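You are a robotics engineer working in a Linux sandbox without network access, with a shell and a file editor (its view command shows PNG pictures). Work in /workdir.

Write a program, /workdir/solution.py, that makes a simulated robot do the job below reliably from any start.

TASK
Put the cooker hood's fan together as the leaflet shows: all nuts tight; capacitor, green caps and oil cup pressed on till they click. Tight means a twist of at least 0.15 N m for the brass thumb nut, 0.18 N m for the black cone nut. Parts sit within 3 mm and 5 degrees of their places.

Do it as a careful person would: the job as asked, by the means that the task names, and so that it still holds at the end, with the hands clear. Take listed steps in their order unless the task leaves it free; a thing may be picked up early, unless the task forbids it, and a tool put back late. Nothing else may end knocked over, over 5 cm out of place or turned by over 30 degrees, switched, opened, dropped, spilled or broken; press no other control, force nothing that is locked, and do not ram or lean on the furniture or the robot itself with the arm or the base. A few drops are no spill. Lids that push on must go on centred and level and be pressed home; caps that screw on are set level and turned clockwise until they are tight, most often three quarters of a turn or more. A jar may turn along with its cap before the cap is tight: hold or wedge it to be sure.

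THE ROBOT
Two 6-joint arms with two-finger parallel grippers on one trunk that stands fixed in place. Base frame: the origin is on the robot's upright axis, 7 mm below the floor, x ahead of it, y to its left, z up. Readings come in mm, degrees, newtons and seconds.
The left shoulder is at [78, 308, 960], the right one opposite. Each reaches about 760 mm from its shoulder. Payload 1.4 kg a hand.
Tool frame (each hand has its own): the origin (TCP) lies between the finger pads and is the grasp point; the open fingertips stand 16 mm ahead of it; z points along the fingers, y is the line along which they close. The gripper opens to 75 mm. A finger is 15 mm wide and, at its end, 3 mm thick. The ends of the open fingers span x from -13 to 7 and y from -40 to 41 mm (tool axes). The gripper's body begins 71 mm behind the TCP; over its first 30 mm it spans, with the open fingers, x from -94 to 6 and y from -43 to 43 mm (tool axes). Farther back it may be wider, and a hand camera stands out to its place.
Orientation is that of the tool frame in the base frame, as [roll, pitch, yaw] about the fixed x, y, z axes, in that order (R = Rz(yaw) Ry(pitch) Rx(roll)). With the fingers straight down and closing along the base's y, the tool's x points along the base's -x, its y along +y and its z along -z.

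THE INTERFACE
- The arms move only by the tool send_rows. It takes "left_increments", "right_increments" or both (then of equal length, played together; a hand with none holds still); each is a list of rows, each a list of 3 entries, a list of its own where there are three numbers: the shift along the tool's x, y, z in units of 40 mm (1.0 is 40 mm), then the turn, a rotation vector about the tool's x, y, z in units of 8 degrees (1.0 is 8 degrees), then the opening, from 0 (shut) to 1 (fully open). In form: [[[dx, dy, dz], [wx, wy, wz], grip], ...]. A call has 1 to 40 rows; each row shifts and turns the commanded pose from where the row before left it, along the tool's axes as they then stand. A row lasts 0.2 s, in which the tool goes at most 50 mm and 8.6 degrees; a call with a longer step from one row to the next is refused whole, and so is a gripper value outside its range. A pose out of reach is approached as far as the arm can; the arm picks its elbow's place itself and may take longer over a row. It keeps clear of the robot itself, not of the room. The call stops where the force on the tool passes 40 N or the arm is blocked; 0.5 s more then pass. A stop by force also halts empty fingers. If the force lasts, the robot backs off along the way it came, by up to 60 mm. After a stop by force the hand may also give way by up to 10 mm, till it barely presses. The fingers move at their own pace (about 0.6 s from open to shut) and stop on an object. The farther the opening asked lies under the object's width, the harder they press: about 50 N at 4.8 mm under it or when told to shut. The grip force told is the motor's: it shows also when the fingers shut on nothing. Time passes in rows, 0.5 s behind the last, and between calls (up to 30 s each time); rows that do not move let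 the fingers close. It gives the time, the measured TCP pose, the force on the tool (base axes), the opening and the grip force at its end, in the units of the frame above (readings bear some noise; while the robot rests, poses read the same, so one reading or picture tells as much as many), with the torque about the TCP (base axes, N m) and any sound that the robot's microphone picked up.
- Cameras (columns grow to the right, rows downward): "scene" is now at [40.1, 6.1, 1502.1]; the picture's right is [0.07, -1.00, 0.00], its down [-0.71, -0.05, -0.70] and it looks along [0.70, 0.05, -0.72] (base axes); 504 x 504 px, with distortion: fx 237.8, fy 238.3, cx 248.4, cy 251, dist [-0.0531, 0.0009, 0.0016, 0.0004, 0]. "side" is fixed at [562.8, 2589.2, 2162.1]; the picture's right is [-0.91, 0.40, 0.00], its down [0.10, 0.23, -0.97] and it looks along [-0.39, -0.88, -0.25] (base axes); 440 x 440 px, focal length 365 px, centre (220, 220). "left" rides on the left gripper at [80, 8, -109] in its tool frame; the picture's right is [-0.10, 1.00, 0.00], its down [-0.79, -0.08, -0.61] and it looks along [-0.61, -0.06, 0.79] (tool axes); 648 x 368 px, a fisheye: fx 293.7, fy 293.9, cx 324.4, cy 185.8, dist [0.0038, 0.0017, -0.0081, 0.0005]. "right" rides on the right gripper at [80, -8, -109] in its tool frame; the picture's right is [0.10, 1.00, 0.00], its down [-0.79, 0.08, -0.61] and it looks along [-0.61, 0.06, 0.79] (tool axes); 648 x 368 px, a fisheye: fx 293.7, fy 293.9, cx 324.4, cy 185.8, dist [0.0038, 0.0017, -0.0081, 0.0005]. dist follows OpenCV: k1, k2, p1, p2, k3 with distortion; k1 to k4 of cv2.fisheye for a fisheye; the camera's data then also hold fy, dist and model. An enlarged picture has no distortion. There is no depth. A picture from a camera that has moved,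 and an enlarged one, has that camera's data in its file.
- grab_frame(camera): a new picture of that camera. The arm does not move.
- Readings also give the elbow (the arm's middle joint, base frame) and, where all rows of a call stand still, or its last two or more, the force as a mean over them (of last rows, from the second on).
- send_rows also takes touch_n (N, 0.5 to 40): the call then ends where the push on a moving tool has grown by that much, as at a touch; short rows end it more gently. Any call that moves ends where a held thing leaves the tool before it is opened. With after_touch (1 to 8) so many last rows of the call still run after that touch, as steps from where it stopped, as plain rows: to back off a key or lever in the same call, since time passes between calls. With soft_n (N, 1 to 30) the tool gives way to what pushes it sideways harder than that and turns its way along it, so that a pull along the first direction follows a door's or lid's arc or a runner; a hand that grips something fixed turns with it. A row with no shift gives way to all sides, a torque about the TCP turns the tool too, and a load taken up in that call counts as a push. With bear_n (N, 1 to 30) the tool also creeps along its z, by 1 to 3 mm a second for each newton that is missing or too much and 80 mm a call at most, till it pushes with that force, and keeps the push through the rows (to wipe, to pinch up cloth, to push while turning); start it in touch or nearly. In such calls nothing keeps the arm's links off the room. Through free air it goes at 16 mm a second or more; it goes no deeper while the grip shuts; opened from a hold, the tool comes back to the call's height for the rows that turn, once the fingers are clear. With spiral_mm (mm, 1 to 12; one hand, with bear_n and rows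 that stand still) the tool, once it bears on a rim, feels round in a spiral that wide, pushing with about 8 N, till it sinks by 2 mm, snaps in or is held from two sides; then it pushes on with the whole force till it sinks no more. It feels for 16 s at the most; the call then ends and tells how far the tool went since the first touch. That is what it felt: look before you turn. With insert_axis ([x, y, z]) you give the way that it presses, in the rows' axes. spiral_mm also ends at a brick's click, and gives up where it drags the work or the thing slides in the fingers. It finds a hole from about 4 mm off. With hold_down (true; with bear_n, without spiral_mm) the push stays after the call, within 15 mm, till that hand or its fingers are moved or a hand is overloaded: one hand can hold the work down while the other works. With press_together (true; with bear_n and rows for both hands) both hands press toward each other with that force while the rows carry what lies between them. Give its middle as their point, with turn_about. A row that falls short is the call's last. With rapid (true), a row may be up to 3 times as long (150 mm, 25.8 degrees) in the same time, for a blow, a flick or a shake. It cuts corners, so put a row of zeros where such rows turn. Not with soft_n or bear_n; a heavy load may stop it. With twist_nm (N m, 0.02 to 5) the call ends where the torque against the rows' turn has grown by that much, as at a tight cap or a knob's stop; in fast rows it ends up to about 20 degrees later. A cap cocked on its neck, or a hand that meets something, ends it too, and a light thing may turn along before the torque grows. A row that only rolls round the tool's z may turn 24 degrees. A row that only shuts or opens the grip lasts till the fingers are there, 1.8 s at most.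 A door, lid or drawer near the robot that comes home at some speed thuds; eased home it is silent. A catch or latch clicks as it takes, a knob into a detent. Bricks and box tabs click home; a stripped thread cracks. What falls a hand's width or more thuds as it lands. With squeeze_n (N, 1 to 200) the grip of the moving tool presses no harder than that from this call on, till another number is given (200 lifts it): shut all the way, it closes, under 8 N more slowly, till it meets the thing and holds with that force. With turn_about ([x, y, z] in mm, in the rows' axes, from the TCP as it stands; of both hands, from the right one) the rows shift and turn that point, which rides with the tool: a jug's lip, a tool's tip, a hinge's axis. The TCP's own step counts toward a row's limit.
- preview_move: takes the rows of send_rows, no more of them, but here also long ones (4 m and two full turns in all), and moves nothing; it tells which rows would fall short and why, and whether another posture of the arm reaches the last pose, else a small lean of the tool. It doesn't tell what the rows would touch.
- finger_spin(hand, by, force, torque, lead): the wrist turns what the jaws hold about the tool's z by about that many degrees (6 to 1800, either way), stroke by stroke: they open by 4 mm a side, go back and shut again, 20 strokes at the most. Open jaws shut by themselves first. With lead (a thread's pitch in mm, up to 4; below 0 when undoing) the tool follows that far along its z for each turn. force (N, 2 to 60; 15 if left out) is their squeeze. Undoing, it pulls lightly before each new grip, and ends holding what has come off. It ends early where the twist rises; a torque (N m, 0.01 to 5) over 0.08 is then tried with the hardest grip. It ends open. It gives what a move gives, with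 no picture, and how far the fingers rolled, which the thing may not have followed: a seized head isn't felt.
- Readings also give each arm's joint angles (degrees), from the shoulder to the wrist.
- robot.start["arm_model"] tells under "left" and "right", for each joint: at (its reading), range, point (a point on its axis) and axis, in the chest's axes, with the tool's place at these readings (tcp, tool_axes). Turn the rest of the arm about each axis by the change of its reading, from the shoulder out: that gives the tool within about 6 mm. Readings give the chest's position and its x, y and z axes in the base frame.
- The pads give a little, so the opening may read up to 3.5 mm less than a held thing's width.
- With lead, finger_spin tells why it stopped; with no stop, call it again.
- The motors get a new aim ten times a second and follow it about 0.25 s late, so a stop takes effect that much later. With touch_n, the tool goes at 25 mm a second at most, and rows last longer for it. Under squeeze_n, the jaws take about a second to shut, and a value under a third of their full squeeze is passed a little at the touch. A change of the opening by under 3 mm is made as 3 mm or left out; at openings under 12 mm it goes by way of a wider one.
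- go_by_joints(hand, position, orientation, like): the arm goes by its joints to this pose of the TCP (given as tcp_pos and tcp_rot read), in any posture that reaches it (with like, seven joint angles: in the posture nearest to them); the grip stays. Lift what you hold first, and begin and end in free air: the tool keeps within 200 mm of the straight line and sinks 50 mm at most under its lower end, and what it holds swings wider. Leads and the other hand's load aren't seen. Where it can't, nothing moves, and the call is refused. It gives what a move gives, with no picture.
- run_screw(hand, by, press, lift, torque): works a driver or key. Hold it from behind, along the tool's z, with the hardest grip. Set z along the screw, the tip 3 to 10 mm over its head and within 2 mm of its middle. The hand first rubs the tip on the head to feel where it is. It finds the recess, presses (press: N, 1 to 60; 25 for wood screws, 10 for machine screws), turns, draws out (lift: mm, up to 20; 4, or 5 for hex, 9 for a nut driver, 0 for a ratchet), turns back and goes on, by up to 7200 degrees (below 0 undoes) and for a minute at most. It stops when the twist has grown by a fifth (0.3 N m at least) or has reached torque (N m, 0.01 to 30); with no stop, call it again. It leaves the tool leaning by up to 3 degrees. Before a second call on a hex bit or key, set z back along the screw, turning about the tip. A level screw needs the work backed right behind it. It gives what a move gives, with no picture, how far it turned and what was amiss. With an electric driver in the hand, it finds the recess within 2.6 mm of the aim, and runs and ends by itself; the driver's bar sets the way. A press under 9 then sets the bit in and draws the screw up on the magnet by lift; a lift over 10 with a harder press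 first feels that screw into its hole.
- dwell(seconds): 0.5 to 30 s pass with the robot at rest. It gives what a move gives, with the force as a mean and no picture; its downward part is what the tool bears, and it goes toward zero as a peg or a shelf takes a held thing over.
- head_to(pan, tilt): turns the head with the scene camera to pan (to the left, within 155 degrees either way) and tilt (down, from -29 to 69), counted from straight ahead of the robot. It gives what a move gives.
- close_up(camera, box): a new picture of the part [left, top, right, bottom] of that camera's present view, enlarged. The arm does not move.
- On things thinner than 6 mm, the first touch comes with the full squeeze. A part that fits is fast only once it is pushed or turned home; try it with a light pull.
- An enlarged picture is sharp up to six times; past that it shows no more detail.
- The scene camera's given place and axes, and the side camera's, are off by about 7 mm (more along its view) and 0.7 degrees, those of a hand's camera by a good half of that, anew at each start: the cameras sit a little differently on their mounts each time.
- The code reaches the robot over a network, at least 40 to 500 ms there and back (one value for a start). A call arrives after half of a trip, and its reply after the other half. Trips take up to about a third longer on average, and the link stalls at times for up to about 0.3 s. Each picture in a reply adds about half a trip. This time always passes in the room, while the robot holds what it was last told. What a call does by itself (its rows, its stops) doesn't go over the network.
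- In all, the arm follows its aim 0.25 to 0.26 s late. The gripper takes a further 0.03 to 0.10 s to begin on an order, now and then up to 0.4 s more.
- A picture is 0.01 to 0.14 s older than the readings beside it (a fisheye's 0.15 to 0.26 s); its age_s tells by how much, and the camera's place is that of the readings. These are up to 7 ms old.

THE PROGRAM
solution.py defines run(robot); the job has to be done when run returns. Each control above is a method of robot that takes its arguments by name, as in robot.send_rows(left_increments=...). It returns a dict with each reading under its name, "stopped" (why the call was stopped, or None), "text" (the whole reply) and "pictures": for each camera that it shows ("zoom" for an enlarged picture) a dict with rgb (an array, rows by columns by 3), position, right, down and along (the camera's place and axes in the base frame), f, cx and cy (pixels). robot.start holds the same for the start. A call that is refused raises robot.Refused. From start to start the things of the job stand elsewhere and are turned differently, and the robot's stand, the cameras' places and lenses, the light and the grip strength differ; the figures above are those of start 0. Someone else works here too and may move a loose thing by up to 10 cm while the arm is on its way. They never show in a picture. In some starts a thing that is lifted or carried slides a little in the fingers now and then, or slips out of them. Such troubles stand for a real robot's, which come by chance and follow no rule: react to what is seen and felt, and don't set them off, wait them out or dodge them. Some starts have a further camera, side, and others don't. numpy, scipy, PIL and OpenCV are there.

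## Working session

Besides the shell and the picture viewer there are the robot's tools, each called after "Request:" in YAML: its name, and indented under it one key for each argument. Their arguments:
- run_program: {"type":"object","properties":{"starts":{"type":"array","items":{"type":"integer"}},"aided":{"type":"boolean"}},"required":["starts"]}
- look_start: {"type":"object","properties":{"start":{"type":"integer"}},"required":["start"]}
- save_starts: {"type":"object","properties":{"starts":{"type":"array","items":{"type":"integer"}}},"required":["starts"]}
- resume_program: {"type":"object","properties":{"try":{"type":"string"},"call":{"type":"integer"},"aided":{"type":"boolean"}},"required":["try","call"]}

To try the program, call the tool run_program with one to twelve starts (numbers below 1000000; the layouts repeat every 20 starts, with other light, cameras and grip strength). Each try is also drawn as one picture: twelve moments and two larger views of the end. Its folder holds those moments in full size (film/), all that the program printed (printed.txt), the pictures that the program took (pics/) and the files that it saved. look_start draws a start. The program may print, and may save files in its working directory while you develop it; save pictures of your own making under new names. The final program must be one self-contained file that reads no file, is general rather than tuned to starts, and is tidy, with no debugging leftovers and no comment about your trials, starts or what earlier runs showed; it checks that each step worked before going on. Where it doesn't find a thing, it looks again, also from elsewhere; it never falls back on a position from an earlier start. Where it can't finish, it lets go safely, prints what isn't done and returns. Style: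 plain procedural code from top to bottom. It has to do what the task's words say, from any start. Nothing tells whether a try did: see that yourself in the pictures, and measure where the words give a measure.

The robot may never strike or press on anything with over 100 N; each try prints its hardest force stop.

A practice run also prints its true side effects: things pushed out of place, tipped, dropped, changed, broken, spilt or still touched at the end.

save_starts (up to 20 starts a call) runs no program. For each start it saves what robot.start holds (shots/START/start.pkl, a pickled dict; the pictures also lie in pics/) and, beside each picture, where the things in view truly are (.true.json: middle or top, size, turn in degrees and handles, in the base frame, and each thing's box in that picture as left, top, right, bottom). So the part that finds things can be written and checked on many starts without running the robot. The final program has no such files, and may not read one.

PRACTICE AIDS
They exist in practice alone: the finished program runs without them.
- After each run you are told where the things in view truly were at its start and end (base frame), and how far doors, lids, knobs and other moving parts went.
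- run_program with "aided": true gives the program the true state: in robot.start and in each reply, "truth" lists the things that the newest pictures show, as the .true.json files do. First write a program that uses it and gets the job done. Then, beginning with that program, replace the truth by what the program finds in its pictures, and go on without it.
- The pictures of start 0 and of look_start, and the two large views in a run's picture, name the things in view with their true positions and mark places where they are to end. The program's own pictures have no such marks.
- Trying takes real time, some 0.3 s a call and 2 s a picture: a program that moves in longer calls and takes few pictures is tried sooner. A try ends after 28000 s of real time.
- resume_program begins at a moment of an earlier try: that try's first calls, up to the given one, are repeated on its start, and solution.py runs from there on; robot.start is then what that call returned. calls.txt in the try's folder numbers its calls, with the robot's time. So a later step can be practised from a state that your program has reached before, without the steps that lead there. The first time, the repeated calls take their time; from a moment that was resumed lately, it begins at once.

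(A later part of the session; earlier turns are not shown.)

```bash
cd /workdir && cat src/m0_head.py src/m1_geometry.py src/m2_shapes.py
```

```text
"""Puts the cooker hood's fan together as its leaflet shows.

The arms calibrate themselves on the back plate, find the parts with the hand
cameras and pull the plate within reach. Then each part is stood upright if need
be, picked, lined up by eye, seated, pressed or screwed home, and checked.

Lengths are in mm, angles in degrees, poses are 4 x 4 matrices in the base frame.
"""
import heapq
import itertools
import math
import pickle, time, traceback  #DEV

import cv2
import numpy as np

cv2.setNumThreads(1)  #DEV
np.set_printoptions(precision=2, suppress=True, linewidth=220)  #DEV
SIDE = {'left': 1.0, 'right': -1.0}
OTHER = {'left': 'right', 'right': 'left'}
UP = np.array([0.0, 0.0, 1.0])

ARM = {}     # for each hand: its readings, command, calibration and load
WORLD = {}   # the robot, the table, the mats, the plate and the parts
DEV = {'n': 0, 'log': None, 'save': True}  #DEV
def note(*words):  #DEV
    DEV['log'] = DEV['log'] or open('log.txt', 'w')  #DEV
    print('%4.0f %4d' % (WORLD.get('clock', 0), DEV.get('calls', 0)), *[round(float(w), 2) if isinstance(w, (float, np.floating)) else w for w in words], file=DEV['log'], flush=True)  #DEV
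# ---------------------------------------------------------------- geometry

def rot_x(angle):
    c, s = math.cos(math.radians(angle)), math.sin(math.radians(angle))
    return np.array([[1, 0, 0], [0, c, -s], [0, s, c]])


def rot_y(angle):
    c, s = math.cos(math.radians(angle)), math.sin(math.radians(angle))
    return np.array([[c, 0, s], [0, 1, 0], [-s, 0, c]])


def rot_z(angle):
    c, s = math.cos(math.radians(angle)), math.sin(math.radians(angle))
    return np.array([[c, -s, 0], [s, c, 0], [0, 0, 1]])


def pose(rotation, position=(0, 0, 0)):
    out = np.eye(4)
    out[:3, :3], out[:3, 3] = rotation, position
    return out


def shifted(frame, offset):
    return pose(frame[:3, :3], frame[:3, 3] + offset)


def turned_about(frame, point, rotation):
    return pose(rotation, point - rotation @ point) @ frame


def apply(frame, points):
    return np.asarray(points, float) @ frame[:3, :3].T + frame[:3, 3]


def invert(frame):
    return pose(frame[:3, :3].T, -frame[:3, :3].T @ frame[:3, 3])


def rotation_of(vector):
    return cv2.Rodrigues(np.radians(np.asarray(vector, float)))[0]


def vector_of(rotation):
    return np.degrees(cv2.Rodrigues(rotation)[0].ravel())


def offset_pose(six):
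    return pose(rotation_of(six[3:]), six[:3])


def difference(goal, frame):
    """The shift and the turn, in base axes, that take frame to goal."""
    return np.r_[goal[:3, 3] - frame[:3, 3], vector_of(goal[:3, :3] @ frame[:3, :3].T)]


def length(vector):
    return math.hypot(*vector)


def unit(vector):
    return np.asarray(vector, float) / max(length(vector), 1e-9)


def heading(vector):
    return math.degrees(math.atan2(vector[1], vector[0]))


def angle_between(a, b):
    return math.degrees(math.acos(max(-1.0, min(1.0, unit(a) @ unit(b)))))


def swing(a, b):
    """The shortest rotation that takes direction a to direction b."""
    return rotation_of(unit(np.cross(a, b)) * angle_between(a, b))


def tilt_of(frame):
    return angle_between(frame[:3, 2], UP)


def spread(*sigmas):
    """Covariance of a pose from the sigmas of its shift and turn."""
    return np.diag(np.square(sigmas, dtype=float))


# -------------------------------------------------------------- kinematics

JOINT_LOW = np.array([-100.0, -60, 24, -83, 10, -112])
JOINT_HIGH = np.array([100.0, 110, 160, 83.5, 170, 112])
FINGERS_DOWN = np.diag([-1.0, 1.0, -1.0])
WRIST_TO_TCP = np.array([44.0, 0.0, 166.3])
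CAMERA_MOUNT = {'left': pose(rot_z(95.585) @ rot_x(-37.728), [80.65, 6.7, -110.1]),
                'right': pose(rot_z(84.376) @ rot_x(-37.735), [79.27, -7.57, -110.3])}

# A calibration has four rows: the joints' zeros, their sag under the arm's weight,
# the error of the camera's mount and the error of the shoulder's place.
CALIBRATION_GUESS = np.array([[0, 0.4, 0.3, -1.4, 0, 0], [0, 0.3, 0, 0.3, -0.43, 0], [0] * 6, [0, 0, 0, 0, -1, 0]])
CALIBRATION_SIGMA = np.array([[1.2, 1.2, 1.2, 2.5, 2.5, 2.5], [0.3] * 6,
                              [3, 3, 10, 0.3, 0.3, 0.3], [6, 6, 6, 0.8, 0.8, 0.8]])


def shoulder(hand):
    return np.array([60.0, 300.0 * SIDE[hand], 960.0])


def forward(hand, q):
    """The tool's pose as the robot reckons it from these joint angles."""
    side = SIDE[hand]
    wrist = rot_y(q[1] + q[2] + q[3] - 180)
    tool = wrist @ rot_x(side * (q[4] - 90)) @ rot_z(side * q[5]) @ FINGERS_DOWN
    place = (rot_y(q[1])[:, 2] * 264 + rot_y(q[1] + q[2] - 90) @ (245, 0, 60)
             - wrist[:, 2] * 74 + tool @ WRIST_TO_TCP + (20, 0, 0))
    slew = rot_z(-side * q[0])
    return pose(slew @ tool, slew @ place + shoulder(hand))


def inverse(hand, frame):
    """The inverse of forward, or None where the arm is too short."""
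    side = SIDE[hand]
    wrist = frame[:3, 3] - frame[:3, :3] @ WRIST_TO_TCP - shoulder(hand)
    slew = heading(wrist)
    m = rot_z(-slew) @ frame[:3, :3] @ FINGERS_DOWN
    pitch = math.atan2(m[0, 2], m[2, 2])
    out = length(wrist[:2]) + 74 * math.sin(pitch) - 20
    high = wrist[2] + 74 * math.cos(pitch)
    forearm = math.hypot(245, 60)
    cosine = (out ** 2 + high ** 2 - 264 ** 2 - forearm ** 2) / (2 * 264 * forearm)
    if abs(cosine) > 1:
        return None
    elbow = math.acos(cosine)
    upper = math.atan2(out, high) - math.atan2(forearm * math.sin(elbow), 264 + forearm * cosine)
    lower = elbow + math.atan2(60, 245)
    roll = math.atan2(-m[1, 2], math.hypot(m[1, 0], m[1, 1]))
    angles = np.degrees([0, upper, lower, pitch + math.pi - upper - lower,
                         math.pi / 2 + side * roll, side * math.atan2(m[1, 0], m[1, 1])])
    angles[0] = -side * slew
    return angles


def weight_on(q):
    """How hard the arm's own weight loads each joint, in rough units."""
    pitch, roll = math.radians(q[1] + q[2] + q[3] - 180), math.radians(q[4] - 90)
    upper, lower = math.sin(math.radians(q[1])), math.sin(math.radians(q[1] + q[2] - 13.76))
    wrist = -math.sin(pitch) * math.cos(roll)
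    return np.array([0, upper + 0.6 * lower + 0.15 * wrist, lower + 0.25 * wrist, wrist,
                     math.sin(roll) * math.cos(pitch), 0])


def drag(q):
    """By how much each joint trails its command while it slides."""
    return np.array([0.42, 0.4 + 1.2 * abs(weight_on(q)[1]), 1.15, 1.3, 1.0, 0.9])


def shoulder_error(hand, calibration):
    error = calibration[3]
    return shifted(turned_about(np.eye(4), shoulder(hand), rotation_of(error[3:])), error[:3])


def true_tool(hand, calibration, q):
    """Where the tool really is when the joints read q."""
    angles = q + calibration[0] + calibration[1] * weight_on(q)
    return shoulder_error(hand, calibration) @ forward(hand, angles)


def camera_mount(hand, calibration):
    return CAMERA_MOUNT[hand] @ offset_pose(calibration[2])


def tool_at(hand, q):
    return true_tool(hand, ARM[hand]['calibration'], q)


def tool_now(hand):
    return tool_at(hand, ARM[hand]['q'])


def joints_for(hand, frame, room=0.0):
    """The readings at which the tool really is at frame, or None if out of reach."""
    calibration = ARM[hand]['calibration']
    q = inverse(hand, invert(shoulder_error(hand, calibration)) @ frame)
    if q is None:
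        return None
    q = q - calibration[0]
    q = q - calibration[1] * weight_on(q)
    return q if room_in_joints(q) >= room else None


def room_in_joints(q):
    return min((q - JOINT_LOW).min(), (JOINT_HIGH - q).min())


def jacobian(hand, q, point):
    """Shift and turn, per degree of each joint, of a point given in the tool's frame."""
    frames = [forward(hand, q + step) @ pose(np.eye(3), point)
              for step in np.vstack([np.zeros(6), 0.05 * np.eye(6)])]
    return np.array([difference(frame, frames[0]) for frame in frames[1:]]).T / 0.05
# ------------------------------------------------------------------ shapes

def circle(radius, step):
    count = max(8, int(2 * math.pi * radius / step))
    angles = (np.arange(count) + 0.37) * 2 * math.pi / count
    return np.c_[np.cos(angles), np.sin(angles), np.zeros(count)]


def spaced(a, b, step):
    a, b = np.array(a, float), np.array(b, float)
    count = max(1, round(length(b - a) / step))
    return a + ((np.arange(count) + 0.5) / count)[:, None] * (b - a)


def make_shape(lathes, blocks=(), step=1.0):
    """A solid of turned pieces (centre, profile of radius and height) and blocks (low, high, yaw).

    It holds its creases and walls, which cameras see, and a skin of points for the
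    hands to keep clear of.
    """
    cones, creases, tangents, walls, skin = [], [], [], [], []
    for (x, y), profile in lathes:
        profile = np.array(profile, float)
        for i, (radius, z) in enumerate(profile):
            ends = i in (0, len(profile) - 1)
            sharp = ends or angle_between(profile[i] - profile[i - 1], profile[i + 1] - profile[i]) > 32
            if radius and sharp and not (i and np.array_equal(profile[i], profile[0])):
                ring = circle(radius, min(step, radius / 2.5))
                creases.append(ring * radius + (x, y, z))
                tangents.append(np.cross(UP, ring) * 2 * math.pi * radius / len(ring))
            skin.append(circle(radius, step + 3) * radius + (x, y, z))
        for a, b in zip(profile, profile[1:]):
            cones.append((x, y, *a, *b))
            skin += [circle(r, 2 * step + 4) * r + (x, y, z) for r, z in spaced(a, b, 2 * step + 4)]
            if a[1] != b[1]:
                levels = spaced(a, b, step)
                walls += [(x, y, r, z, (b[0] - a[0]) / (b[1] - a[1]), abs(b[1] - a[1]) / len(levels))
                          for r, z in levels]
    for low, high, yaw in blocks:
        for a, b in itertools.combinations(np.array(list(itertools.product(*zip(low, high)))), 2):
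            if np.count_nonzero(a - b) == 1:
                line = spaced(a, b, step) @ rot_z(yaw).T
                creases.append(line)
                tangents.append(np.tile(rot_z(yaw) @ (b - a) / len(line), (len(line), 1)))
                skin.append(np.vstack([a, b, spaced(a, b, step + 3)]) @ rot_z(yaw).T)
    skin = np.vstack(skin)
    centre = np.array([0, 0, skin[:, 2].max() / 2])
    return {'cones': np.reshape(cones, (-1, 6)), 'walls': np.reshape(walls, (-1, 6)),
            'blocks': [(np.array(low), np.array(high), rot_z(yaw)) for low, high, yaw in blocks],
            'creases': np.vstack(creases), 'tangents': np.vstack(tangents), 'skin': skin,
            'centre': centre, 'height': skin[:, 2].max(), 'girth': np.hypot(*skin.T[:2]).max(),
            'size': np.linalg.norm(skin - centre, axis=1).max()}


def tube(inner, outer, bottom, top):
    return [(inner, bottom), (outer, bottom), (outer, top), (inner, top), (inner, bottom)]


AXIS = (0.0, 0.0)
STUD_ANGLES, POST_ANGLES = (90, 210, 330), (20, 160, 270)
STUDS = [tuple(62 * rot_z(angle)[:2, 0]) for angle in STUD_ANGLES]
POSTS = [tuple(100 * rot_z(angle)[:2, 0]) for angle in POST_ANGLES]
PLATE_SLAB = np.array([115.75, 110.65, 10.0])
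MAT_HEIGHT = 10.0

SHAPES = {
    'plate': make_shape(
        [(post, [(4.95, 10), (4.95, 115.8), (2.9, 115.8), (2.9, 128.7), (2, 129.7), (0, 129.7)]) for post in POSTS]
        + [(stud, [(2.65, 10), (2.65, 34.7), (1.9, 35.7), (0, 35.7)]) for stud in STUDS],
        [((-115.75, -110.65, 3), PLATE_SLAB, 0),
         ((69.7, -98.3, 10), (110.3, -94.45, 20.2), 0), ((69.7, -75.55, 10), (110.3, -71.7, 20.2), 0),
         ((69.7, -98.3, 10), (73.55, -71.7, 20.2), 0), ((106.45, -98.3, 10), (110.3, -71.7, 20.2), 0)], 3.5),
    'capacitor': make_shape([], [((-16, -9, 0), (16, 9, 34), 0)], 1.5),
    'rubber mount': make_shape([(AXIS, tube(3.5, 10, 0, 12))]),
    'motor': make_shape(
        [(AXIS, [(0, 0), (26, 0), (26, 31), (4, 31), (4, 65), (3, 65), (3, 72), (2, 73), (0, 73)])]
        + [(stud, tube(3.8, 11, 0, 4)) for stud in STUDS],
        [((15, -9, 0), (56, 9, 4), angle) for angle in STUD_ANGLES], 2),
    'thumb nut': make_shape(
        [(AXIS, [(3.35, 0), (7, 0), (7, 7), (11.1, 7), (11.1, 17.3), (10.6, 18), (3.35, 18), (3.35, 0)])]),
    'spacer': make_shape([(AXIS, tube(4.4, 9, 0, 12))]),
    'impeller': make_shape(
        [(AXIS, [(4.4, 0), (64, 0), (64, 3), (12, 3), (12, 18), (4.4, 18), (4.4, 0)]),
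         (AXIS, [(64, 3), (64, 42), (54, 42)])], step=2.5),
    'cone nut': make_shape(
        [(AXIS, [(0, 14), (4, 14), (4, 0), (13.8, 0), (13.8, 13), (13.2, 13), (12.6, 18.5),
                 (10.4, 23.7), (7, 27.5), (3.2, 29.5), (0, 29.9)])]),
    'housing': make_shape(
        [(AXIS, [(78, 104), (78, 0), (81, 0), (81, 108), (53, 108), (53, 122), (50, 122), (50, 105)])]
        + [(post, tube(3.9, 11, 104, 108)) for post in POSTS],
        [((-27.5, 74, 66), (27.5, 114.5, 105), 0)]
        + [((70, -9, 104), (94, 9, 108), angle) for angle in POST_ANGLES], 3),
    'green cap': make_shape([(AXIS, [(0, 12), (3.4, 12), (3.4, 0), (8, 0), (8, 16), (6, 18), (0, 18)])]),
    'grease guard': make_shape(
        [(AXIS, [(49, 0), (49, 8.5), (55, 8.5), (55, 11.5), (45, 11.5), (24.5, 24.5), (24.5, 27.5),
                 (18, 27.5), (18, 40.6), (16.6, 42), (0, 42)])], step=2.5),
    'oil cup': make_shape(
        [(AXIS, [(0, 26), (18.5, 26), (18.5, 0), (23, 0), (23, 26), (20, 29), (0, 29)])], step=1.5),
}
```

```bash
cd /workdir && cat src/m3_arm.py src/m4_paths.py
```

```text
# -------------------------------------------------------------- arm control

STIFFNESS = np.array([80.0, 80, 80, 10, 10, 10])      # N m for each radian
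REST_BIAS = np.array([0, -0.2, -0.3, 0, 0, 0])
GEAR_GIVE = np.array([0.17, 0.04, 0, 0.03, 0.14, 0.11])
MASS = {'motor': 0.15, 'housing': 0.15, 'impeller': 0.05, 'grease guard': 0.04}


def take_readings(reply):
    WORLD['clock'] = reply['clock']  #DEV
    DEV['calls'] = DEV.get('calls', -1) + 1  #DEV
    for hand, arm in ARM.items():
        q = np.delete(np.array(reply[hand + '_joint angles']), 2)
        lever = jacobian(hand, q, (0, 0, 0))[:3]
        miss = reply[hand + '_tcp_pos'] - forward(hand, q)[:3, 3]
        store_joints(hand, q + np.linalg.solve(lever.T @ lever + 3 * np.eye(6), lever.T @ miss))
        arm['read'] = reply[hand + '_tcp_pos'], reply[hand + '_tcp_rot']
        arm['width'] = reply[hand + '_width']
        arm['force'] = np.array(reply[hand + '_contact_force'])
        arm['torque'] = np.array(reply[hand + '_wrist_torque'])


def store_joints(hand, q):
    """Keeps the joint angles, less what the gears give under the present command."""
    arm = ARM[hand]
    strain = arm.setdefault('aim', q) - q - REST_BIAS
    arm['q'] = q - GEAR_GIVE * np.clip(strain / drag(q), -1, 1)


def go_by_joints(hand, position, orientation):
    """A move that also sets the command anew, so that it is known again."""
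    roll, pitch, yaw = orientation
    aim = inverse(hand, pose(rot_z(yaw) @ rot_y(pitch) @ rot_x(roll), position))
    try:
        reply = WORLD['robot'].go_by_joints(hand=hand, position=list(position), orientation=list(orientation))
    except WORLD['robot'].Refused:
        note('REFUSED go_by_joints', traceback.format_exc()[-200:])  #DEV
        ARM[hand]['aim'] = ARM[hand]['q']
        return
    ARM[hand]['aim'] = ARM[hand]['q'] if aim is None else aim
    take_readings(reply)


def send(hand, aims, **options):
    """Plays joint commands as rows, and tells whether they all ran."""
    arm = ARM[hand]
    fine = [arm['aim']]
    for aim in aims:
        step = difference(forward(hand, aim), forward(hand, fine[-1]))
        pieces = 1 + int(max(length(step[:3]) / 46, length(step[3:]) / 8.3))
        fine += list(np.linspace(fine[-1], aim, pieces + 1)[1:])
    frames = [forward(hand, aim) for aim in fine]
    steps = [invert(a) @ b for a, b in zip(frames, frames[1:])]
    rows = [[(step[:3, 3] / 40).tolist(), (vector_of(step[:3, :3]) / 8).tolist(), float(arm['opening']) / 75]
            for step in steps]
    arm['aim'] = fine[-1]
    for first in range(0, len(rows), 40):
        reply = WORLD['robot'].send_rows(**{hand + '_increments': rows[first:first + 40]}, **options)
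        take_readings(reply)
        WORLD['clicks'] += 'click' in reply['text']
        odd = [l for l in reply['text'].split('\n') if not l.startswith(('left_', 'right_', 'chest', 'head', 'clock', 'right joints', 'left joints'))]  #DEV
        if odd: note('REPLY', hand, odd)  #DEV
        if reply['stopped'] or 'out of reach' in reply['text']:
            arm['torque_at_stop'] = arm['torque']
            go_by_joints(hand, *arm['read'])
            return False
    return True


def lean(hand, q, force, point):
    """The extra command with which a point of the tool pushes with this force."""
    return jacobian(hand, q, point)[:3].T @ force * math.degrees(1) ** 2 / 1000 / STIFFNESS


def at_rest(hand, q):
    """The command that holds the joints at q without pulling them either way."""
    part = ARM[hand]['part']
    if part is None or part['kind'] not in MASS:
        return q + REST_BIAS
    middle = apply(ARM[hand]['hold'], SHAPES[part['kind']]['centre'])
    return q + REST_BIAS + lean(hand, q, 9.81 * MASS[part['kind']] * UP, middle)


def leading_aims(hand, path):
    """Commands that run ahead of a joint path by just what friction takes."""
    q = ARM[hand]['q']
    way = np.clip((ARM[hand]['aim'] - at_rest(hand, q)) / drag(q), -1, 1)
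    aims = []
    for last, q in zip([q] + list(path), path):
        way = np.clip(way + (q - last) / 0.3, -1, 1)
        aims.append(at_rest(hand, q) + way * drag(q))
    return aims


def follow(hand, path):
    aims = leading_aims(hand, path)
    return send(hand, aims + [aims[-1], at_rest(hand, path[-1])])


def paced(hand, corners, speed):
    """Rows along joint-space corners, at most speed mm each, easing in and out."""
    dense = [corners[0]] + [q for a, b in zip(corners, corners[1:]) for q in np.linspace(a, b, 9)[1:]]
    frames = [forward(hand, q) for q in dense]
    steps = [difference(b, a) for a, b in zip(frames, frames[1:])]
    times = np.cumsum([0] + [max(length(s[:3]) / speed, length(s[3:]) / 7.8, 1e-6) for s in steps])
    count = math.ceil(times[-1] + 2)
    rates = np.minimum(np.minimum(np.arange(1, count + 1) / 2, np.arange(count, 0, -1) / 3.3 - 0.12), 1)
    moments = np.cumsum(rates) / rates.sum() * times[-1]
    return list(np.array([np.interp(moments, times, column) for column in np.array(dense).T]).T)


def straight(hand, start, goal):
    """Joint angles along a straight line, as far as the arm reaches."""
    step = difference(goal, start)
    count = 1 + int(max(length(step[:3]) / 12, length(step[3:]) / 5))
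    frames = [pose(rotation_of(step[3:] * t) @ start[:3, :3], start[:3, 3] + step[:3] * t)
              for t in np.linspace(0, 1, count + 1)[1:]]
    return list(itertools.takewhile(lambda q: q is not None, (joints_for(hand, f, -2.5) for f in frames)))


def glide(hand, goal, speed=12):
    """Moves the tool along a straight line."""
    corners = straight(hand, tool_now(hand), goal)
    return bool(corners) and follow(hand, paced(hand, [ARM[hand]['q']] + corners, speed))


def nudge(hand, step):
    """Shifts sticking joints by fractions of a degree, with one short kick."""
    arm = ARM[hand]
    before = arm['q']
    if np.abs(step).max() > 1:
        follow(hand, [before + step * t for t in (0.5, 0.85, 1)])
        return
    way = np.sign(step) * (np.abs(step) > 0.04)
    which = (way > 0).astype(int), np.arange(6)
    kick = way * (drag(before) + arm['stiction'][which] + 2.1 * np.abs(step))
    send(hand, [at_rest(hand, before) + kick, at_rest(hand, before + step)])
    short = way * (before + step - arm['q'])
    arm['stiction'][which] = np.clip(arm['stiction'][which] + np.clip(0.8 * short, -0.25, 0.25), -0.8, 2)


def correction(hand, error, point, yaw_lever=0.0):
    """The step of the shoulder and the wrist joints that removes a small error."""
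    weights = np.array([1, 1, 1, 0, 0, math.radians(yaw_lever)])
    joints = [1, 3, 4, 5] if yaw_lever else [1, 3, 4]
    lever = jacobian(hand, ARM[hand]['q'], point)[:, joints] * weights[:, None]
    step = np.zeros(6)
    step[joints] = np.linalg.solve(lever.T @ lever + 0.02 * np.eye(len(joints)), lever.T @ (weights * error))
    return step


def trim(hand, goal, within=1.2, tries=4):
    """Brings the TCP the last millimetres to its goal."""
    for _ in range(tries):
        error = difference(goal, tool_now(hand))
        if length(error[:3]) < within:
            break
        nudge(hand, np.clip(correction(hand, error, (0, 0, 0)), -2, 2))


def set_jaws(hand, opening, squeeze=200):
    ARM[hand]['opening'] = min(75, opening)
    send(hand, [ARM[hand]['aim']] * (2 if squeeze == 200 else 4), squeeze_n=squeeze)


def relax(hand):
    send(hand, [at_rest(hand, ARM[hand]['q'])])
# ------------------------------------------------------------ keeping clear

# The gripper's body, its motor and wrist, the camera's stalk and the camera.
HAND_BOXES = np.array([[(-96, -45, -103), (8, 45, -66)], [(-79, -35, -215), (-9, 35, -101)],
                       [(-12, -18, -165), (80, 18, -115)], [(55, -30, -142), (107, 30, -90)]], float)
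FINGER_DEPTHS = np.array([0, 3, 8, 14, 27.6, 61, 74, 87])           # back from the tip
FINGER_THICKNESS = np.array([2.3, 3, 3.9, 4.9, 7.3, 21.5, 27, 27])
FINGER_TIP = 16.0
HOME = np.array([-25.0, -15, 100, 75, 90, 0])


def box_corners(box):
    return np.array(list(itertools.product(*zip(*box))))


BODY_CORNERS = np.vstack([box_corners(box) for box in HAND_BOXES])
FINGER_CORNERS = np.array([(x, y, FINGER_TIP - depth) for depth, thickness in zip(FINGER_DEPTHS, FINGER_THICKNESS)
                           for x in (7, 0, -6.3 - 0.69 * depth) for y in (0, thickness)])


def finger_corners(width, side):
    return (FINGER_CORNERS + (0, width / 2, 0)) * (1, side, 1)


def gap_to_hand(points, width):
    """Least distance from the hand to points given in the tool's frame."""
    points = points[(np.abs(points - (5, 0, -100)) < (130, 95, 145)).all(axis=1)]
    if not len(points):
        return 25.0
    x, out, depth = points[:, 0], np.abs(points[:, 1]) - width / 2, FINGER_TIP - points[:, 2]
    fingers = np.max([-depth, x - 7, (-6.3 - 0.69 * depth - x) * 0.82, -out,
                      out - np.interp(depth, FINGER_DEPTHS, FINGER_THICKNESS), depth - 87], axis=0)
    boxes = np.maximum(HAND_BOXES[:, :1] - points, points - HAND_BOXES[:, 1:]).max(axis=2)
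    return min(fingers.min(), boxes.min())


def slabs():
    """The low things that lie on the table, each as its pose and its far top corner."""
    return WORLD['mats'] + [(WORLD['plate']['pose'], PLATE_SLAB)]


def gap_to_ground(points):
    """Least distance to table, mats and plate; from above, 2 mm closer counts as the same."""
    gap = points[:, 2].min() - WORLD['table'] + 2
    for frame, corner in slabs():
        local = apply(invert(frame), points)
        beside = (np.abs(local[:, :2]) - corner[:2]).max(axis=1)
        gap = min(gap, np.maximum(beside, local[:, 2] - corner[2] + 2).min())
    return gap


def pose_of(thing):
    """A fitted part rides with the plate."""
    return WORLD['plate']['pose'] @ thing['seat'] if 'seat' in thing else thing['pose']


def middle_of(thing):
    return apply(pose_of(thing), SHAPES[thing['kind']]['centre'])


def things(*but):
    """All known things that no hand holds."""
    left_out = [id(thing) for thing in but] + [id(arm['part']) for arm in ARM.values()]
    return [thing for thing in [WORLD['plate']] + WORLD['parts'] if id(thing) not in left_out]


def obstacles(*but, near=None):
    skins = [apply(pose_of(thing), SHAPES[thing['kind']]['skin']) for thing in things(*but)]
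    points = np.vstack(skins + [WORLD['walls']])
    return points if near is None else points[np.linalg.norm(points - near, axis=1) < 230]


def clearance(tool, width, points, load=None):
    """Least distance of the hand, and of its load (shape and hold), from everything."""
    local = apply(invert(tool), points)
    corners = np.vstack([BODY_CORNERS, finger_corners(width, 1), finger_corners(width, -1)])
    gap = min(gap_to_hand(local, width), gap_to_ground(apply(tool, corners)))
    if load:
        shape, hold = load
        x, y, z = apply(invert(hold), local).T
        around = np.max([np.hypot(x, y) - shape['girth'], -z, z - shape['height']], axis=0)
        gap = min(gap, around.min(initial=99), gap_to_ground(apply(tool @ hold, shape['skin'][::5])))
    return gap


def load_of(hand):
    part = ARM[hand]['part']
    return part and (SHAPES[part['kind']], ARM[hand]['hold'])


def stepping_stones(hand, q):
    """Postures above and nearer than q, through which a path may go."""
    tool = tool_at(hand, q)
    outward = rot_z(-SIDE[hand] * q[0])
    stones = [np.r_[q[0], -5, 85, 60, 90, q[5] / 2], np.r_[q[0], HOME[1:]]]
    for rise, back in ((30, 0), (70, 0), (120, 0), (50, 60), (130, 60), (200, 40), (200, 130)):
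        for pitch in (0, 8, 16, 28, 45):
            leaning = turned_about(tool, tool[:3, 3], rotation_of(-pitch * outward[:, 1]))
            stone = joints_for(hand, shifted(leaning, rise * UP - back * outward[:, 0]), 2)
            if stone is not None:
                stones.append(stone)
                break
    return stones


def find_path(hand, goal, margin):
    """The shortest clear way over stepping stones, as joint-space corners, or None."""
    arm = ARM[hand]
    points, load, width = obstacles(), load_of(hand), max(arm['width'], arm['opening'])
    nodes = [arm['q'], goal] + stepping_stones(hand, arm['q']) + stepping_stones(hand, goal)
    frames = [tool_at(hand, q) for q in nodes]
    ends = [(frame[:3, 3], clearance(frame, width, points, load) - 1) for frame in frames[:2]]

    def span(i, j):
        step = difference(frames[i], frames[j])
        return length(step[:3]) + 2 * length(step[3:])

    def is_clear(i, j):
        for q in np.linspace(nodes[i], nodes[j], 2 + int(span(i, j) / 14))[1:]:
            tool = tool_at(hand, q)
            needed = min([margin] + [gap + 0.2 * length(tool[:3, 3] - end) for end, gap in ends])
            if clearance(tool, width, points, load) < needed:
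                return False
        return True

    queue, reached = [(0.0, 0.0, [0])], set()
    while queue:
        _, cost, route = heapq.heappop(queue)
        here = route[-1]
        if here in reached or (here and not is_clear(route[-2], here)):
            continue
        if here == 1:
            return [nodes[i] for i in route]
        reached.add(here)
        for there in set(range(len(nodes))) - reached:
            total = cost + span(here, there) + 20
            heapq.heappush(queue, (total + span(there, 1), total, route + [there]))
    return None


def travel(hand, goal):
    """Takes an arm to these joint angles, clear of all known things and of the other arm."""
    if goal is not HOME and np.abs(ARM[OTHER[hand]]['q'] - HOME).max() > 10:
        travel(OTHER[hand], HOME)
    corners = find_path(hand, goal, 22) or find_path(hand, goal, 8)
    if not corners: note('NO PATH', hand, ARM[hand]['q'], goal)  #DEV
    return bool(corners) and follow(hand, paced(hand, corners, 40))
```

```bash
cd /workdir && cat src/m5_vision.py src/m6_calibrate.py src/m9_run.py tmp/x.py tools/build.py
```

```text
# ------------------------------------------------------------------- seeing

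FISHEYE_FOCAL, FISHEYE_CENTRE, FISHEYE_SIZE = 293.8, np.array([324.0, 185.0]), np.array([648, 368])


def camera_now(hand):
    return tool_now(hand) @ camera_mount(hand, ARM[hand]['calibration'])


def take_view(hand, centre, half):
    """An enlarged picture of a square of the hand camera's frame."""
    half = min(max(half, 54), 184)
    centre = np.clip(centre, half, FISHEYE_SIZE - half)
    box = [int(round(edge)) for edge in np.r_[centre - half, centre + half]]
    picture = WORLD['robot'].close_up(camera=hand, box=box)['pictures']['zoom']
    DEV['calls'] += 1  #DEV
    axes = np.array([picture['right'], picture['down'], picture['along']]).T
    q = inverse(hand, pose(axes, picture['position']) @ invert(CAMERA_MOUNT[hand]))
    if q is not None:
        store_joints(hand, q)
    view = {'rgb': picture['rgb'], 'focal': picture['f'], 'centre': np.array([picture['cx'], picture['cy']]) - 0.5,
            'hand': hand, 'q': ARM[hand]['q'], 'camera': camera_now(hand)}
    view['free'] = free_pixels(view, tool_now(hand), ARM[hand]['width'])
    DEV['n'] += 1; view['n'] = DEV['n']; view['width'] = ARM[hand]['width']; view['tool'] = tool_now(hand)  #DEV
    pickle.dump({k: (v if k != 'rgb' else cv2.imencode('.jpg', v, [1, 96, cv2.IMWRITE_JPEG_SAMPLING_FACTOR, cv2.IMWRITE_JPEG_SAMPLING_FACTOR_444])[1]) for k, v in view.items() if k != 'free'}, open('view%03d.pkl' % DEV['n'], 'wb'))  #DEV
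    return view


def photograph(hand, point, radius):
    """An enlarged picture of a ball in space."""
    seen = apply(invert(camera_now(hand)), point)
    centre = FISHEYE_CENTRE + FISHEYE_FOCAL * math.atan2(length(seen[:2]), seen[2]) * unit(seen[:2])
    return take_view(hand, centre, FISHEYE_FOCAL * math.atan(radius / length(seen)))


def project(view, points):
    seen = apply(invert(view['camera']), points)
    return seen[..., :2] / np.maximum(seen[..., 2:], 1) * view['focal'] + view['centre']


def back_project(view, pixel, height):
    ray = view['camera'][:3, :3] @ np.r_[(pixel - view['centre']) / view['focal'], 1]
    return view['camera'][:3, 3] + ray * (height - view['camera'][2, 3]) / min(ray[2], -0.05)


def free_pixels(view, tool, width):
    """Marks what the hand's own fingers and body leave uncovered."""
    free = np.zeros(view['rgb'].shape[:2], np.uint8)
    free[2:-2, 2:-2] = 1
    border = int(view['focal'] * (0.012 if WORLD['mats'] else 0.04))
    pieces = [finger_corners(width, side)[rows] for side in (1, -1) for rows in (slice(30), slice(24, None))]
    for corners in pieces + [box_corners(HAND_BOXES[0])]:
        hull = cv2.convexHull(project(view, apply(tool, corners)).astype(np.int32))
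        cv2.fillConvexPoly(free, hull, 0)
        cv2.polylines(free, [hull], True, 0, 2 * border + 1)
    return free


def is_free(view, pixels):
    cells = np.clip(np.round(pixels).astype(int), 0, np.array(view['free'].shape[::-1]) - 1)
    return view['free'][cells[..., 1], cells[..., 0]] > 0


def gradients(view):
    if 'gradients' not in view:
        image = 20 * np.sqrt(cv2.GaussianBlur(view['rgb'].astype(np.float32), (0, 0), 0.9) + 10)
        view['gradients'] = [cv2.Sobel(image, -1, 1, 0, scale=0.125), cv2.Sobel(image, -1, 0, 1, scale=0.125)]
    return view['gradients']


def edge_maps(view):
    """Edge strength in each of eight directions, at a quarter of the picture's size."""
    if 'edge_maps' not in view:
        gx, gy = gradients(view)
        xx, yy, xy = [cv2.pyrDown(cv2.transform(product, np.ones((1, 3)))) for product in (gx * gx, gy * gy, gx * gy)]
        view['edge_maps'] = []
        for angle in np.arange(8) * math.pi / 8:
            c, s = math.cos(angle), math.sin(angle)
            power = xx * (c * c) + yy * (s * s) + xy * (2 * c * s)
            strength = power / (power + 8) * np.square(np.square(power / (xx + yy + 1e-6)))
            coarse = cv2.dilate(strength, np.ones((3, 3), np.uint8))[::2, ::2]
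            view['edge_maps'].append(cv2.GaussianBlur(coarse, (0, 0), 0.7))
    return view['edge_maps']


def hidden_by(shape, frame, points, eye):
    """Which points this solid hides from the eye."""
    back = np.linalg.inv(frame)
    points, eye = apply(back, points), apply(back, eye)
    far = np.linalg.norm(eye - points, axis=1, keepdims=True)
    rays = (eye - points) / far
    near = np.linalg.norm(np.cross(shape['centre'] - points, rays), axis=1) < shape['size']
    p, d, far = points[near], rays[near], far[near]
    level = shape['cones'][:, 3] == shape['cones'][:, 5]
    with np.errstate(all='ignore'):
        x, y, r0, z0, r1, _ = shape['cones'][level].T
        t = (z0 - p[:, 2:]) / d[:, 2:]
        r = np.hypot(p[:, :1] + t * d[:, :1] - x, p[:, 1:2] + t * d[:, 1:2] - y)
        hit = ((t > 0.6) & (t < far) & ((r - r0) * (r - r1) < 0)).any(axis=1)
        x, y, r0, z0, r1, z1 = shape['cones'][~level].T
        slope = (r1 - r0) / (z1 - z0)
        x, y, r = p[:, :1] - x, p[:, 1:2] - y, r0 + slope * (p[:, 2:] - z0) - 0.02
        a = d[:, :1] ** 2 + d[:, 1:2] ** 2 - (slope * d[:, 2:]) ** 2
        b = x * d[:, :1] + y * d[:, 1:2] - r * slope * d[:, 2:]
        root = np.sqrt(b * b - a * (x * x + y * y - r * r))
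        for t in ((root - b) / a, (-root - b) / a):
            z = p[:, 2:] + t * d[:, 2:]
            hit |= ((t > 0.6) & (t < far) & ((z - z0) * (z - z1) < 0)).any(axis=1)
        for low, high, turn in shape['blocks']:
            t0, t1 = (low + 0.02 - p @ turn) / (d @ turn), (high - 0.02 - p @ turn) / (d @ turn)
            enter, leave = np.minimum(t0, t1).max(axis=1), np.maximum(t0, t1).min(axis=1)
            hit |= (leave > enter) & (leave > 0.6) & (enter < far[:, 0])
    near[near] = hit
    return near


def edges_of(shape, frame, eye):
    """Points and tangents of a solid's creases and of its silhouette from the eye."""
    eye = apply(np.linalg.inv(frame), eye)
    x, y, radius, z, slope, rise = shape['walls'].T
    cosine = (radius + slope * (eye[2] - z)) / (np.hypot(eye[0] - x, eye[1] - y) + 1e-6)
    points, tangents = [shape['creases']], [shape['tangents']]
    for side in (1, -1):
        angle = np.arctan2(eye[1] - y, eye[0] - x) + side * np.arccos(np.clip(cosine, -1, 1))
        c, s, real = np.cos(angle), np.sin(angle), np.abs(cosine) < 1
        points.append(np.c_[x + radius * c, y + radius * s, z][real])
        tangents.append(np.c_[slope * c * rise, slope * s * rise, rise][real])
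    return apply(frame, np.vstack(points)), np.vstack(tangents) @ frame[:3, :3].T


def outline(view, model, frame, blockers=()):
    """The visible edges of a model (shapes with their poses in it): points, pixels, normals, lengths."""
    eye = view['camera'][:3, 3]
    solids = [(shape, frame @ seat) for shape, seat in model]
    points, tangents = map(np.vstack, zip(*[edges_of(shape, at, eye) for shape, at in solids]))
    shown = np.flatnonzero(is_free(view, project(view, points)))
    for shape, at in list(blockers) + solids[::-1]:
        shown = shown[~hidden_by(shape, at, points[shown], eye)]
    points, pixels = points[shown], project(view, points[shown])
    along = project(view, points + 0.01 * tangents[shown]) - pixels
    lengths = np.linalg.norm(along, axis=1) + 1e-9
    return points, pixels, along[:, ::-1] * (1, -1) / lengths[:, None], 100 * lengths


def edges_across(view, pixels, normals, reach):
    """Offsets and strengths of the picture's edges along each normal."""
    steps = np.arange(-reach - 1, reach + 2)
    where = (pixels[:, None] + steps[:, None] * normals[:, None]).astype(np.float32)
    gx, gy = [cv2.remap(gradient, where, None, cv2.INTER_LINEAR) for gradient in gradients(view)]
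    power = np.square(gx * normals[:, None, :1] + gy * normals[:, None, 1:]).sum(axis=2)
    strength = power / (power + 4) * (power / ((gx * gx + gy * gy).sum(axis=2) + 1e-6)) ** 4
    size = np.sqrt(power)
    a, b, c = size[:, :-2], size[:, 1:-1], size[:, 2:]
    offsets = steps[1:-1] + np.clip(0.5 * (a - c) / np.minimum(a - 2 * b + c, -1e-6), -0.5, 0.5)
    return offsets, np.where((b >= a) & (b > c), strength[:, 1:-1], 0)


def pixel_rates(view, points):
    """How each point's pixel moves with the point."""
    axes = view['camera'][:3, :3].T
    seen = apply(invert(view['camera']), points)[..., None]
    return (axes[:2] - seen[..., :2, :] / seen[..., 2:, :] * axes[2]) * view['focal'] / seen[..., 2:, :]


def align(view, model, frame, doubt, blockers=()):
    """Slides the model's outline over the picture to where it matches best."""
    points, pixels, normals, lengths = outline(view, model, frame, blockers)
    if len(points) < 10:
        return frame, 0.0
    rates = pixel_rates(view, points.mean(axis=0))
    scatter = rates @ doubt[:3, :3] @ rates.T + 4 * np.eye(2)
    reach = min(45, 1 + int(0.6 * math.sqrt(scatter.diagonal().max())))
    maps = [np.pad(strength, reach + 1) for strength in edge_maps(view)]
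    votes = np.zeros((2 * reach + 1, 2 * reach + 1), np.float32)
    bins = np.round(np.arctan2(normals[:, 1], normals[:, 0]) * 8 / math.pi).astype(int) % 8
    for (x, y), direction in zip((np.round(pixels / 4).astype(int) + 1).tolist(), bins.tolist()):
        votes += maps[direction][y:y + 2 * reach + 1, x:x + 2 * reach + 1]
    shifts = 4.0 * (np.indices(votes.shape)[::-1].reshape(2, -1).T - reach)
    scores = votes.ravel() / len(points) - 0.008 * (shifts @ np.linalg.inv(scatter) * shifts).sum(axis=1)
    best = shifts[scores.argmax()]
    return shifted(frame, doubt[:3, :3] @ rates.T @ np.linalg.solve(scatter, best)), scores.max()


def fit(view, model, expected, doubt, blockers=(), start=None, widths=(4, 2.5, 1.5, 1.0)):
    """Fits a model's pose to the picture's edges, given the expected pose and its covariance.

    The result's score is the share of the model's edges that the picture shows.
    """
    frame = align(view, model, expected, doubt, blockers)[0] if start is None else start
    middle = pose(np.eye(3), model[0][0]['centre'])
    trust = np.linalg.inv(doubt)
    for width in widths:
        points, pixels, normals, lengths = outline(view, model, frame, blockers)
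        if len(points) < 10:
            return {'pose': expected, 'doubt': doubt, 'score': 0.0, 'support': 0.0}
        local = apply(invert(frame), points)
        offsets, strengths = edges_across(view, pixels, normals, int(3 * width) + 1)
        lengths = np.minimum(lengths, 15)
        for _ in range(4):
            points, pivot = apply(frame, local), (frame @ middle)[:3, 3]
            misses = offsets - ((project(view, points) - pixels) * normals).sum(axis=1, keepdims=True)
            odds = strengths * np.exp(-0.5 * np.square(misses / width))
            total = odds.sum(axis=1)
            weights = total / (total + 0.25) * lengths / max(15, lengths.sum() / 80) / width
            slopes = np.einsum('ni,nij->nj', normals, pixel_rates(view, points))
            slopes = np.c_[slopes, np.radians(np.cross(points - pivot, slopes))]
            firmness = slopes.T @ (slopes * weights[:, None]) + trust
            pull = slopes.T @ (weights * (odds * misses).sum(axis=1) / (total + 1e-9))
            step = np.linalg.solve(firmness, pull + trust @ difference(expected @ middle, frame @ middle))
            frame = shifted(turned_about(frame, pivot, rotation_of(step[3:])), step[:3])
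    found = (strengths * np.exp(-0.5 * np.square(misses / 1.5))).max(axis=1)
    return {'pose': frame, 'doubt': np.linalg.inv(firmness), 'score': found @ lengths / lengths.sum(),
            'support': (found - 0.25) @ lengths}


def model_of(kind):
    return [(SHAPES[kind], np.eye(4))]


def blockers_for(hand, *but):
    """The solids that may stand between this hand's camera and what it looks at."""
    solids = [(SHAPES[thing['kind']], pose_of(thing)) for thing in things(*but)]
    load = load_of(hand)
    return solids + ([(load[0], tool_now(hand) @ load[1])] if load else [])


def viewpoints(hand, point, nearest, farthest, count, askew=10):
    """Random postures from which the hand's camera has a point in its open field."""
    random = WORLD['random']
    back = invert(camera_mount(hand, ARM[hand]['calibration']))
    bearing = heading(point - shoulder(hand))
    found = []
    for _ in range(60 * count):
        gaze = (rot_z(bearing + random.uniform(-60, 60)) @ rot_y(180 - random.uniform(12, 62))
                @ rot_z(90 + random.uniform(-2, 2) * askew))
        axes = gaze @ rot_x(-random.uniform(4, 20)) @ rot_y(random.uniform(-askew, askew))
        q = joints_for(hand, pose(axes, point - gaze[:, 2] * random.uniform(nearest, farthest)) @ back, 3)
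        if q is not None:
            found.append(q)
        if len(found) == count:
            break
    return found
def show(view, label, *items):  #DEV
    image = view['rgb'][..., ::-1].copy()  #DEV
    for model, frame, *rest in items:  #DEV
        for u in outline(view, model, frame, *rest)[1]: cv2.circle(image, tuple(np.round(u * 8).astype(int)), 10, (255, 0, 255), -1, cv2.LINE_AA, 3)  #DEV
    image = image[::-1, ::-1].copy()  #DEV
    for colour, thick in (((0, 0, 0), 6), ((255, 255, 255), 2)): cv2.putText(image, '%d %s' % (view['n'], label), (8, 634), 0, 1.1, colour, thick)  #DEV
    if DEV['save']: cv2.imwrite('v%03d.jpg' % view['n'], image)  #DEV
    return image  #DEV
# -------------------------------------------- finding the plate, calibrating

GRID_STEP = 2.0
GRID = np.stack(np.meshgrid(np.arange(80, 900, GRID_STEP), np.arange(-760, 900, GRID_STEP), indexing='ij'), axis=-1)


def from_above(view, height):
    """The picture laid out on a level plane, and where it covers that plane."""
    pixels = project(view, np.dstack([GRID, np.full(GRID.shape[:2], height)])).astype(np.float32)
    image = cv2.remap(cv2.GaussianBlur(view['rgb'], (0, 0), 1.0), pixels, None, cv2.INTER_LINEAR)
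    return image.astype(np.float32), cv2.remap(view['free'], pixels, None, cv2.INTER_NEAREST) > 0


def warmth(image):
    return (image[..., 0] - image[..., 2]) / (image.sum(axis=-1) + 15)


def disc(radius):
    return cv2.getStructuringElement(cv2.MORPH_ELLIPSE, (2 * radius + 1, 2 * radius + 1))


def spot_plate(view):
    """Tries the plate's shape on each grey square of the picture."""
    eye = view['camera'][:3, 3]
    height = shoulder(view['hand'])[2] - 210
    image, covered = from_above(view, height)
    grey = cv2.morphologyEx((covered & (warmth(image) < 0.11)).astype(np.uint8), cv2.MORPH_CLOSE, disc(3))
    grey = cv2.morphologyEx(grey, cv2.MORPH_OPEN, disc(10))
    model, doubt, guesses = model_of('plate'), spread(15, 15, 15, 5, 5, 5), []
    for contour in cv2.findContours(grey, cv2.RETR_EXTERNAL, cv2.CHAIN_APPROX_SIMPLE)[0]:
        (column, row), sides, angle = cv2.minAreaRect(contour)
        if not 150 < GRID_STEP * min(sides) <= GRID_STEP * max(sides) < 330:
            continue
        middle = np.r_[GRID[0, 0] + GRID_STEP * np.array([row, column]), height]
        for yaw, skew, scale in itertools.product((0, 90, 180, 270), (-3, 0, 3), (0.9, 0.95, 1, 1.05, 1.1)):
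            guess = pose(rot_z(yaw + skew - angle), eye + (middle - eye) * scale - PLATE_SLAB[2] * UP)
            guesses.append(align(view, model, guess, doubt))
    guesses.sort(key=lambda guess: -guess[1])
    fits = [fit(view, model, guess, doubt, start=guess, widths=(10, 7, 5, 4, 3, 2, 1.4, 1)) for guess, _ in guesses[:6]]
    return max(fits, key=lambda found: found['score'], default={'score': 0.0})


def sight_plate(view, sway):
    """Fits the plate freely, from a camera whose roll is unsure by sway degrees."""
    model, expected, camera = model_of('plate'), WORLD['plate']['pose'], view['camera']
    doubt = spread(*[6 * sway] * 3, 4, 4, 4)
    guesses = [align(view, model, shifted(turned_about(expected, camera[:3, 3], rotation_of(camera[:3, 2] * roll)),
                                          camera[:3, 2] * depth), doubt)
               for roll in np.arange(1 - sway, sway, 2) for depth in np.arange(2 - sway, sway, 3) * 4]
    guesses.sort(key=lambda guess: -guess[1])
    fits = [fit(view, model, guess, spread(20, 20, 20, 5, 5, 5), start=guess, widths=(8, 5, 3.5, 2.5, 1.5, 1))
            for guess, _ in guesses[:3]]
    return max(fits, key=lambda found: found['score'])


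def adjust_calibration(sights):
    """Solves for both arms' errors and the plate's place from all sights of the plate."""
    hands = list(SIDE)
    plate, middle = WORLD['plate']['pose'], pose(np.eye(3), SHAPES['plate']['centre'])
    values = np.r_[np.ravel([ARM[hand]['calibration'] for hand in hands]), plate[:3, 3], heading(plate[:3, 0])]
    guess = np.r_[np.ravel([CALIBRATION_GUESS] * 2), values[48:]]
    trust = np.diag(1 / np.square(np.r_[np.ravel([CALIBRATION_SIGMA] * 2), [500] * 4]))

    def miss(values, hand, q, seen):
        calibration = values[:48].reshape(2, 4, 6)[hands.index(hand)]
        camera = true_tool(hand, calibration, q) @ camera_mount(hand, calibration)
        error = difference(camera @ seen @ middle, pose(rot_z(values[51]), values[48:51]) @ middle)
        return error / (0.4, 0.4, 0.4, 0.09, 0.09, 0.09)

    for turn in range(4):
        firmness, pull = trust.copy(), trust @ (guess - values)
        for sight in sights:
            error = miss(values, *sight)
            used = np.r_[24 * hands.index(sight[0]) + np.arange(24), 48:52]
            slopes = np.zeros((6, 52))
            slopes[:, used] = np.array([miss(values + step, *sight) - error for step in 0.05 * np.eye(52)[used]]).T * 20
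            weight = 1 / (1 + error @ error / 30) if turn > 1 else 1
            firmness += weight * slopes.T @ slopes
            pull -= weight * slopes.T @ error
        values = values + np.linalg.solve(firmness, pull)
    DEV['cal'] = np.array([length(miss(values, *sight)) for sight in sights]), np.sqrt(np.linalg.inv(firmness).diagonal())[[12, 13, 14, 36, 37, 38]]  #DEV
    for hand, calibration in zip(hands, values[:48].reshape(2, 4, 6)):
        ARM[hand]['calibration'] = calibration
    WORLD['plate']['pose'] = pose(rot_z(values[51]), values[48:51])
    WORLD['table'] = values[50]


def swing_to(hand, q):
    """A move high over the table, for when nothing is known of what stands on it."""
    follow(hand, paced(hand, [ARM[hand]['q'], np.array(q, float)], 42))


def first_sight_of_plate():
    for slew, wrist, hand in itertools.product((30, 8, 52, -15), (68, 55, 82), SIDE):
        swing_to(OTHER[hand], HOME)
        swing_to(hand, [slew, -15, 100, wrist, 90, 0])
        view = take_view(hand, FISHEYE_CENTRE, 184)
        found = spot_plate(view)
        note('spot plate', hand, view['n'], found['score'])  #DEV
        if found['score'] > 0.55:
            show(view, 'first', (model_of('plate'), found['pose']))  #DEV
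            WORLD['plate']['pose'] = found['pose']
            return hand, view['q'], invert(view['camera']) @ found['pose']
    raise RuntimeError('the back plate was not found')


def is_lofty(hand, q):
    """Whether the hand stays over the tallest part, short of the leaflet and away from the other hand."""
    corners = apply(tool_at(hand, q), np.vstack([BODY_CORNERS, (0, 0, FINGER_TIP)]))
    return (corners[:, 2].min() > WORLD['table'] + 175 and corners[:, 0].max() < WORLD['plate']['pose'][0, 3] + 60
            and corners[:, 0].min() > 110 and -110 < (SIDE[hand] * corners[:, 1]).min()
            and np.abs(corners[:, 1]).max() < 540)


def calibrate():
    """Looks at the plate from many postures to learn where the hands and cameras really are."""
    sights = [first_sight_of_plate()]
    adjust_calibration(sights)
    for hand in (sights[0][0], OTHER[sights[0][0]]):
        swing_to(OTHER[hand], HOME)
        visited = []
        for _ in range(18):
            known = sum(sight[0] == hand for sight in sights)
            if known == 11:
                break
            options = viewpoints(hand, apply(WORLD['plate']['pose'], 35 * UP), 290, 520, 120, 28 if known > 1 else 5)
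            options.sort(key=lambda q: -min([length((q - old) * (2, 1, 1, 1, 1.3, 0.8)) for old in visited],
                                            default=-abs(q[5]) - abs(q[4] - 90)))
            goal = next((q for q in options if is_lofty(hand, q)
                         and tool_at(hand, (q + ARM[hand]['q']) / 2)[2, 3] > WORLD['table'] + 190), None)
            if goal is None:
                continue
            visited.append(goal)
            swing_to(hand, goal)
            view = photograph(hand, apply(WORLD['plate']['pose'], 45 * UP), 165 if known > 1 else 210)
            found = sight_plate(view, 7 if known == 0 else 5 if known < 4 else 3)
            note('sight', hand, view['n'], found['score'], goal, difference(found['pose'], WORLD['plate']['pose']))  #DEV
            show(view, 'sight %.2f' % found['score'], (model_of('plate'), found['pose']))  #DEV
            if found['score'] > 0.5:
                sights.append((hand, view['q'], invert(view['camera']) @ found['pose']))
                adjust_calibration(sights)
        if known < 6:
            raise RuntimeError('the %s arm could not be calibrated' % hand)
    note('calibrated', *DEV['cal'], '\n', ARM['left']['calibration'].ravel(), '\n', ARM['right']['calibration'].ravel(), WORLD['plate']['pose'][:3, 3])  #DEV
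# ---------------------------------------------------------------------- run

def wake(robot):
    """Sets up the records and takes both arms to their resting place."""
    WORLD.clear()
    WORLD.update(robot=robot, plate={'kind': 'plate'}, parts=[], mats=[], walls=np.zeros((0, 3)), clicks=0,
                 random=np.random.default_rng(1))
    for hand in SIDE:
        ARM[hand] = {'calibration': CALIBRATION_GUESS, 'stiction': np.full((2, 6), 0.5), 'opening': 75, 'part': None}
    take_readings(robot.start)
    for hand in SIDE:
        go_by_joints(hand, *ARM[hand]['read'])
        if DEV.get('resume'): continue  #DEV
        swing_to(hand, np.r_[ARM[hand]['q'][0], HOME[1:]])
        swing_to(hand, HOME)
def save_state(name):
    pickle.dump((ARM,{k:v for k,v in WORLD.items() if k!='robot'},DEV['calls']),open('state_%s.pkl'%name,'wb'))
def run(robot):
    wake(robot);calibrate();note('cpu',time.process_time());save_state('cal')
    plate=WORLD['plate']['pose'][:3,3]
    for hand in ('right','left'):
        swing_to(OTHER[hand],HOME)
        ends=[-SIDE[hand]*heading(p-shoulder(hand)) for p in (plate,plate+(-130,SIDE[hand]*500,0))]
        for row,n in (((-25,112,82),3),((10,75,82),4),((42,38,82),4)):
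            for slew in np.linspace(*ends,n):
                swing_to(hand,[slew,*row,90,0]);v=take_view(hand,(324,0),150);note('survey',v['n'])
            ends.reverse()
    save_state('survey')
    if abs(plate[0]-544)<8 and abs(plate[1]-72)<15:
        swing_to('left',HOME);swing_to('right',HOME);ARM['left']['opening']=30
        swing_to('right',joints_for('right',pose(rot_z(50)@ry(-55)@FINGERS_DOWN,[270,-90,1060])))
        for yaw,p in ((-30,0),(60,0),(-120,0),(-30,40)):
            swing_to('left',joints_for('left',pose(rot_z(yaw)@rot_x(-p)@FINGERS_DOWN,[370,130,930]),-4));v=photograph('right',apply(tool_now('left'),(0,0,-90)),150);note('hand',v['n'],tool_now('left').tolist())
ry=rot_y
"""build.py [final] [extra files...]: concatenates src/m*.py into solution.py"""
import sys,glob,re
def source(final=False,extra=()):
    s='\n\n'.join(open(f).read() for f in sorted(glob.glob('/workdir/src/m*.py'))+list(extra))
    if final:
        s='\n'.join(l for l in s.split('\n') if not l.rstrip().endswith('#DEV'));s=re.sub(r'\n{4,}','\n\n\n',s).rstrip()+'\n'
    return s
if __name__=='__main__':
    a=sys.argv[1:];s=source('final' in a,[f for f in a if f!='final']);compile(s,'solution.py','exec');open('/workdir/solution.py','w').write(s);print(s.count('\n'),'lines')
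```

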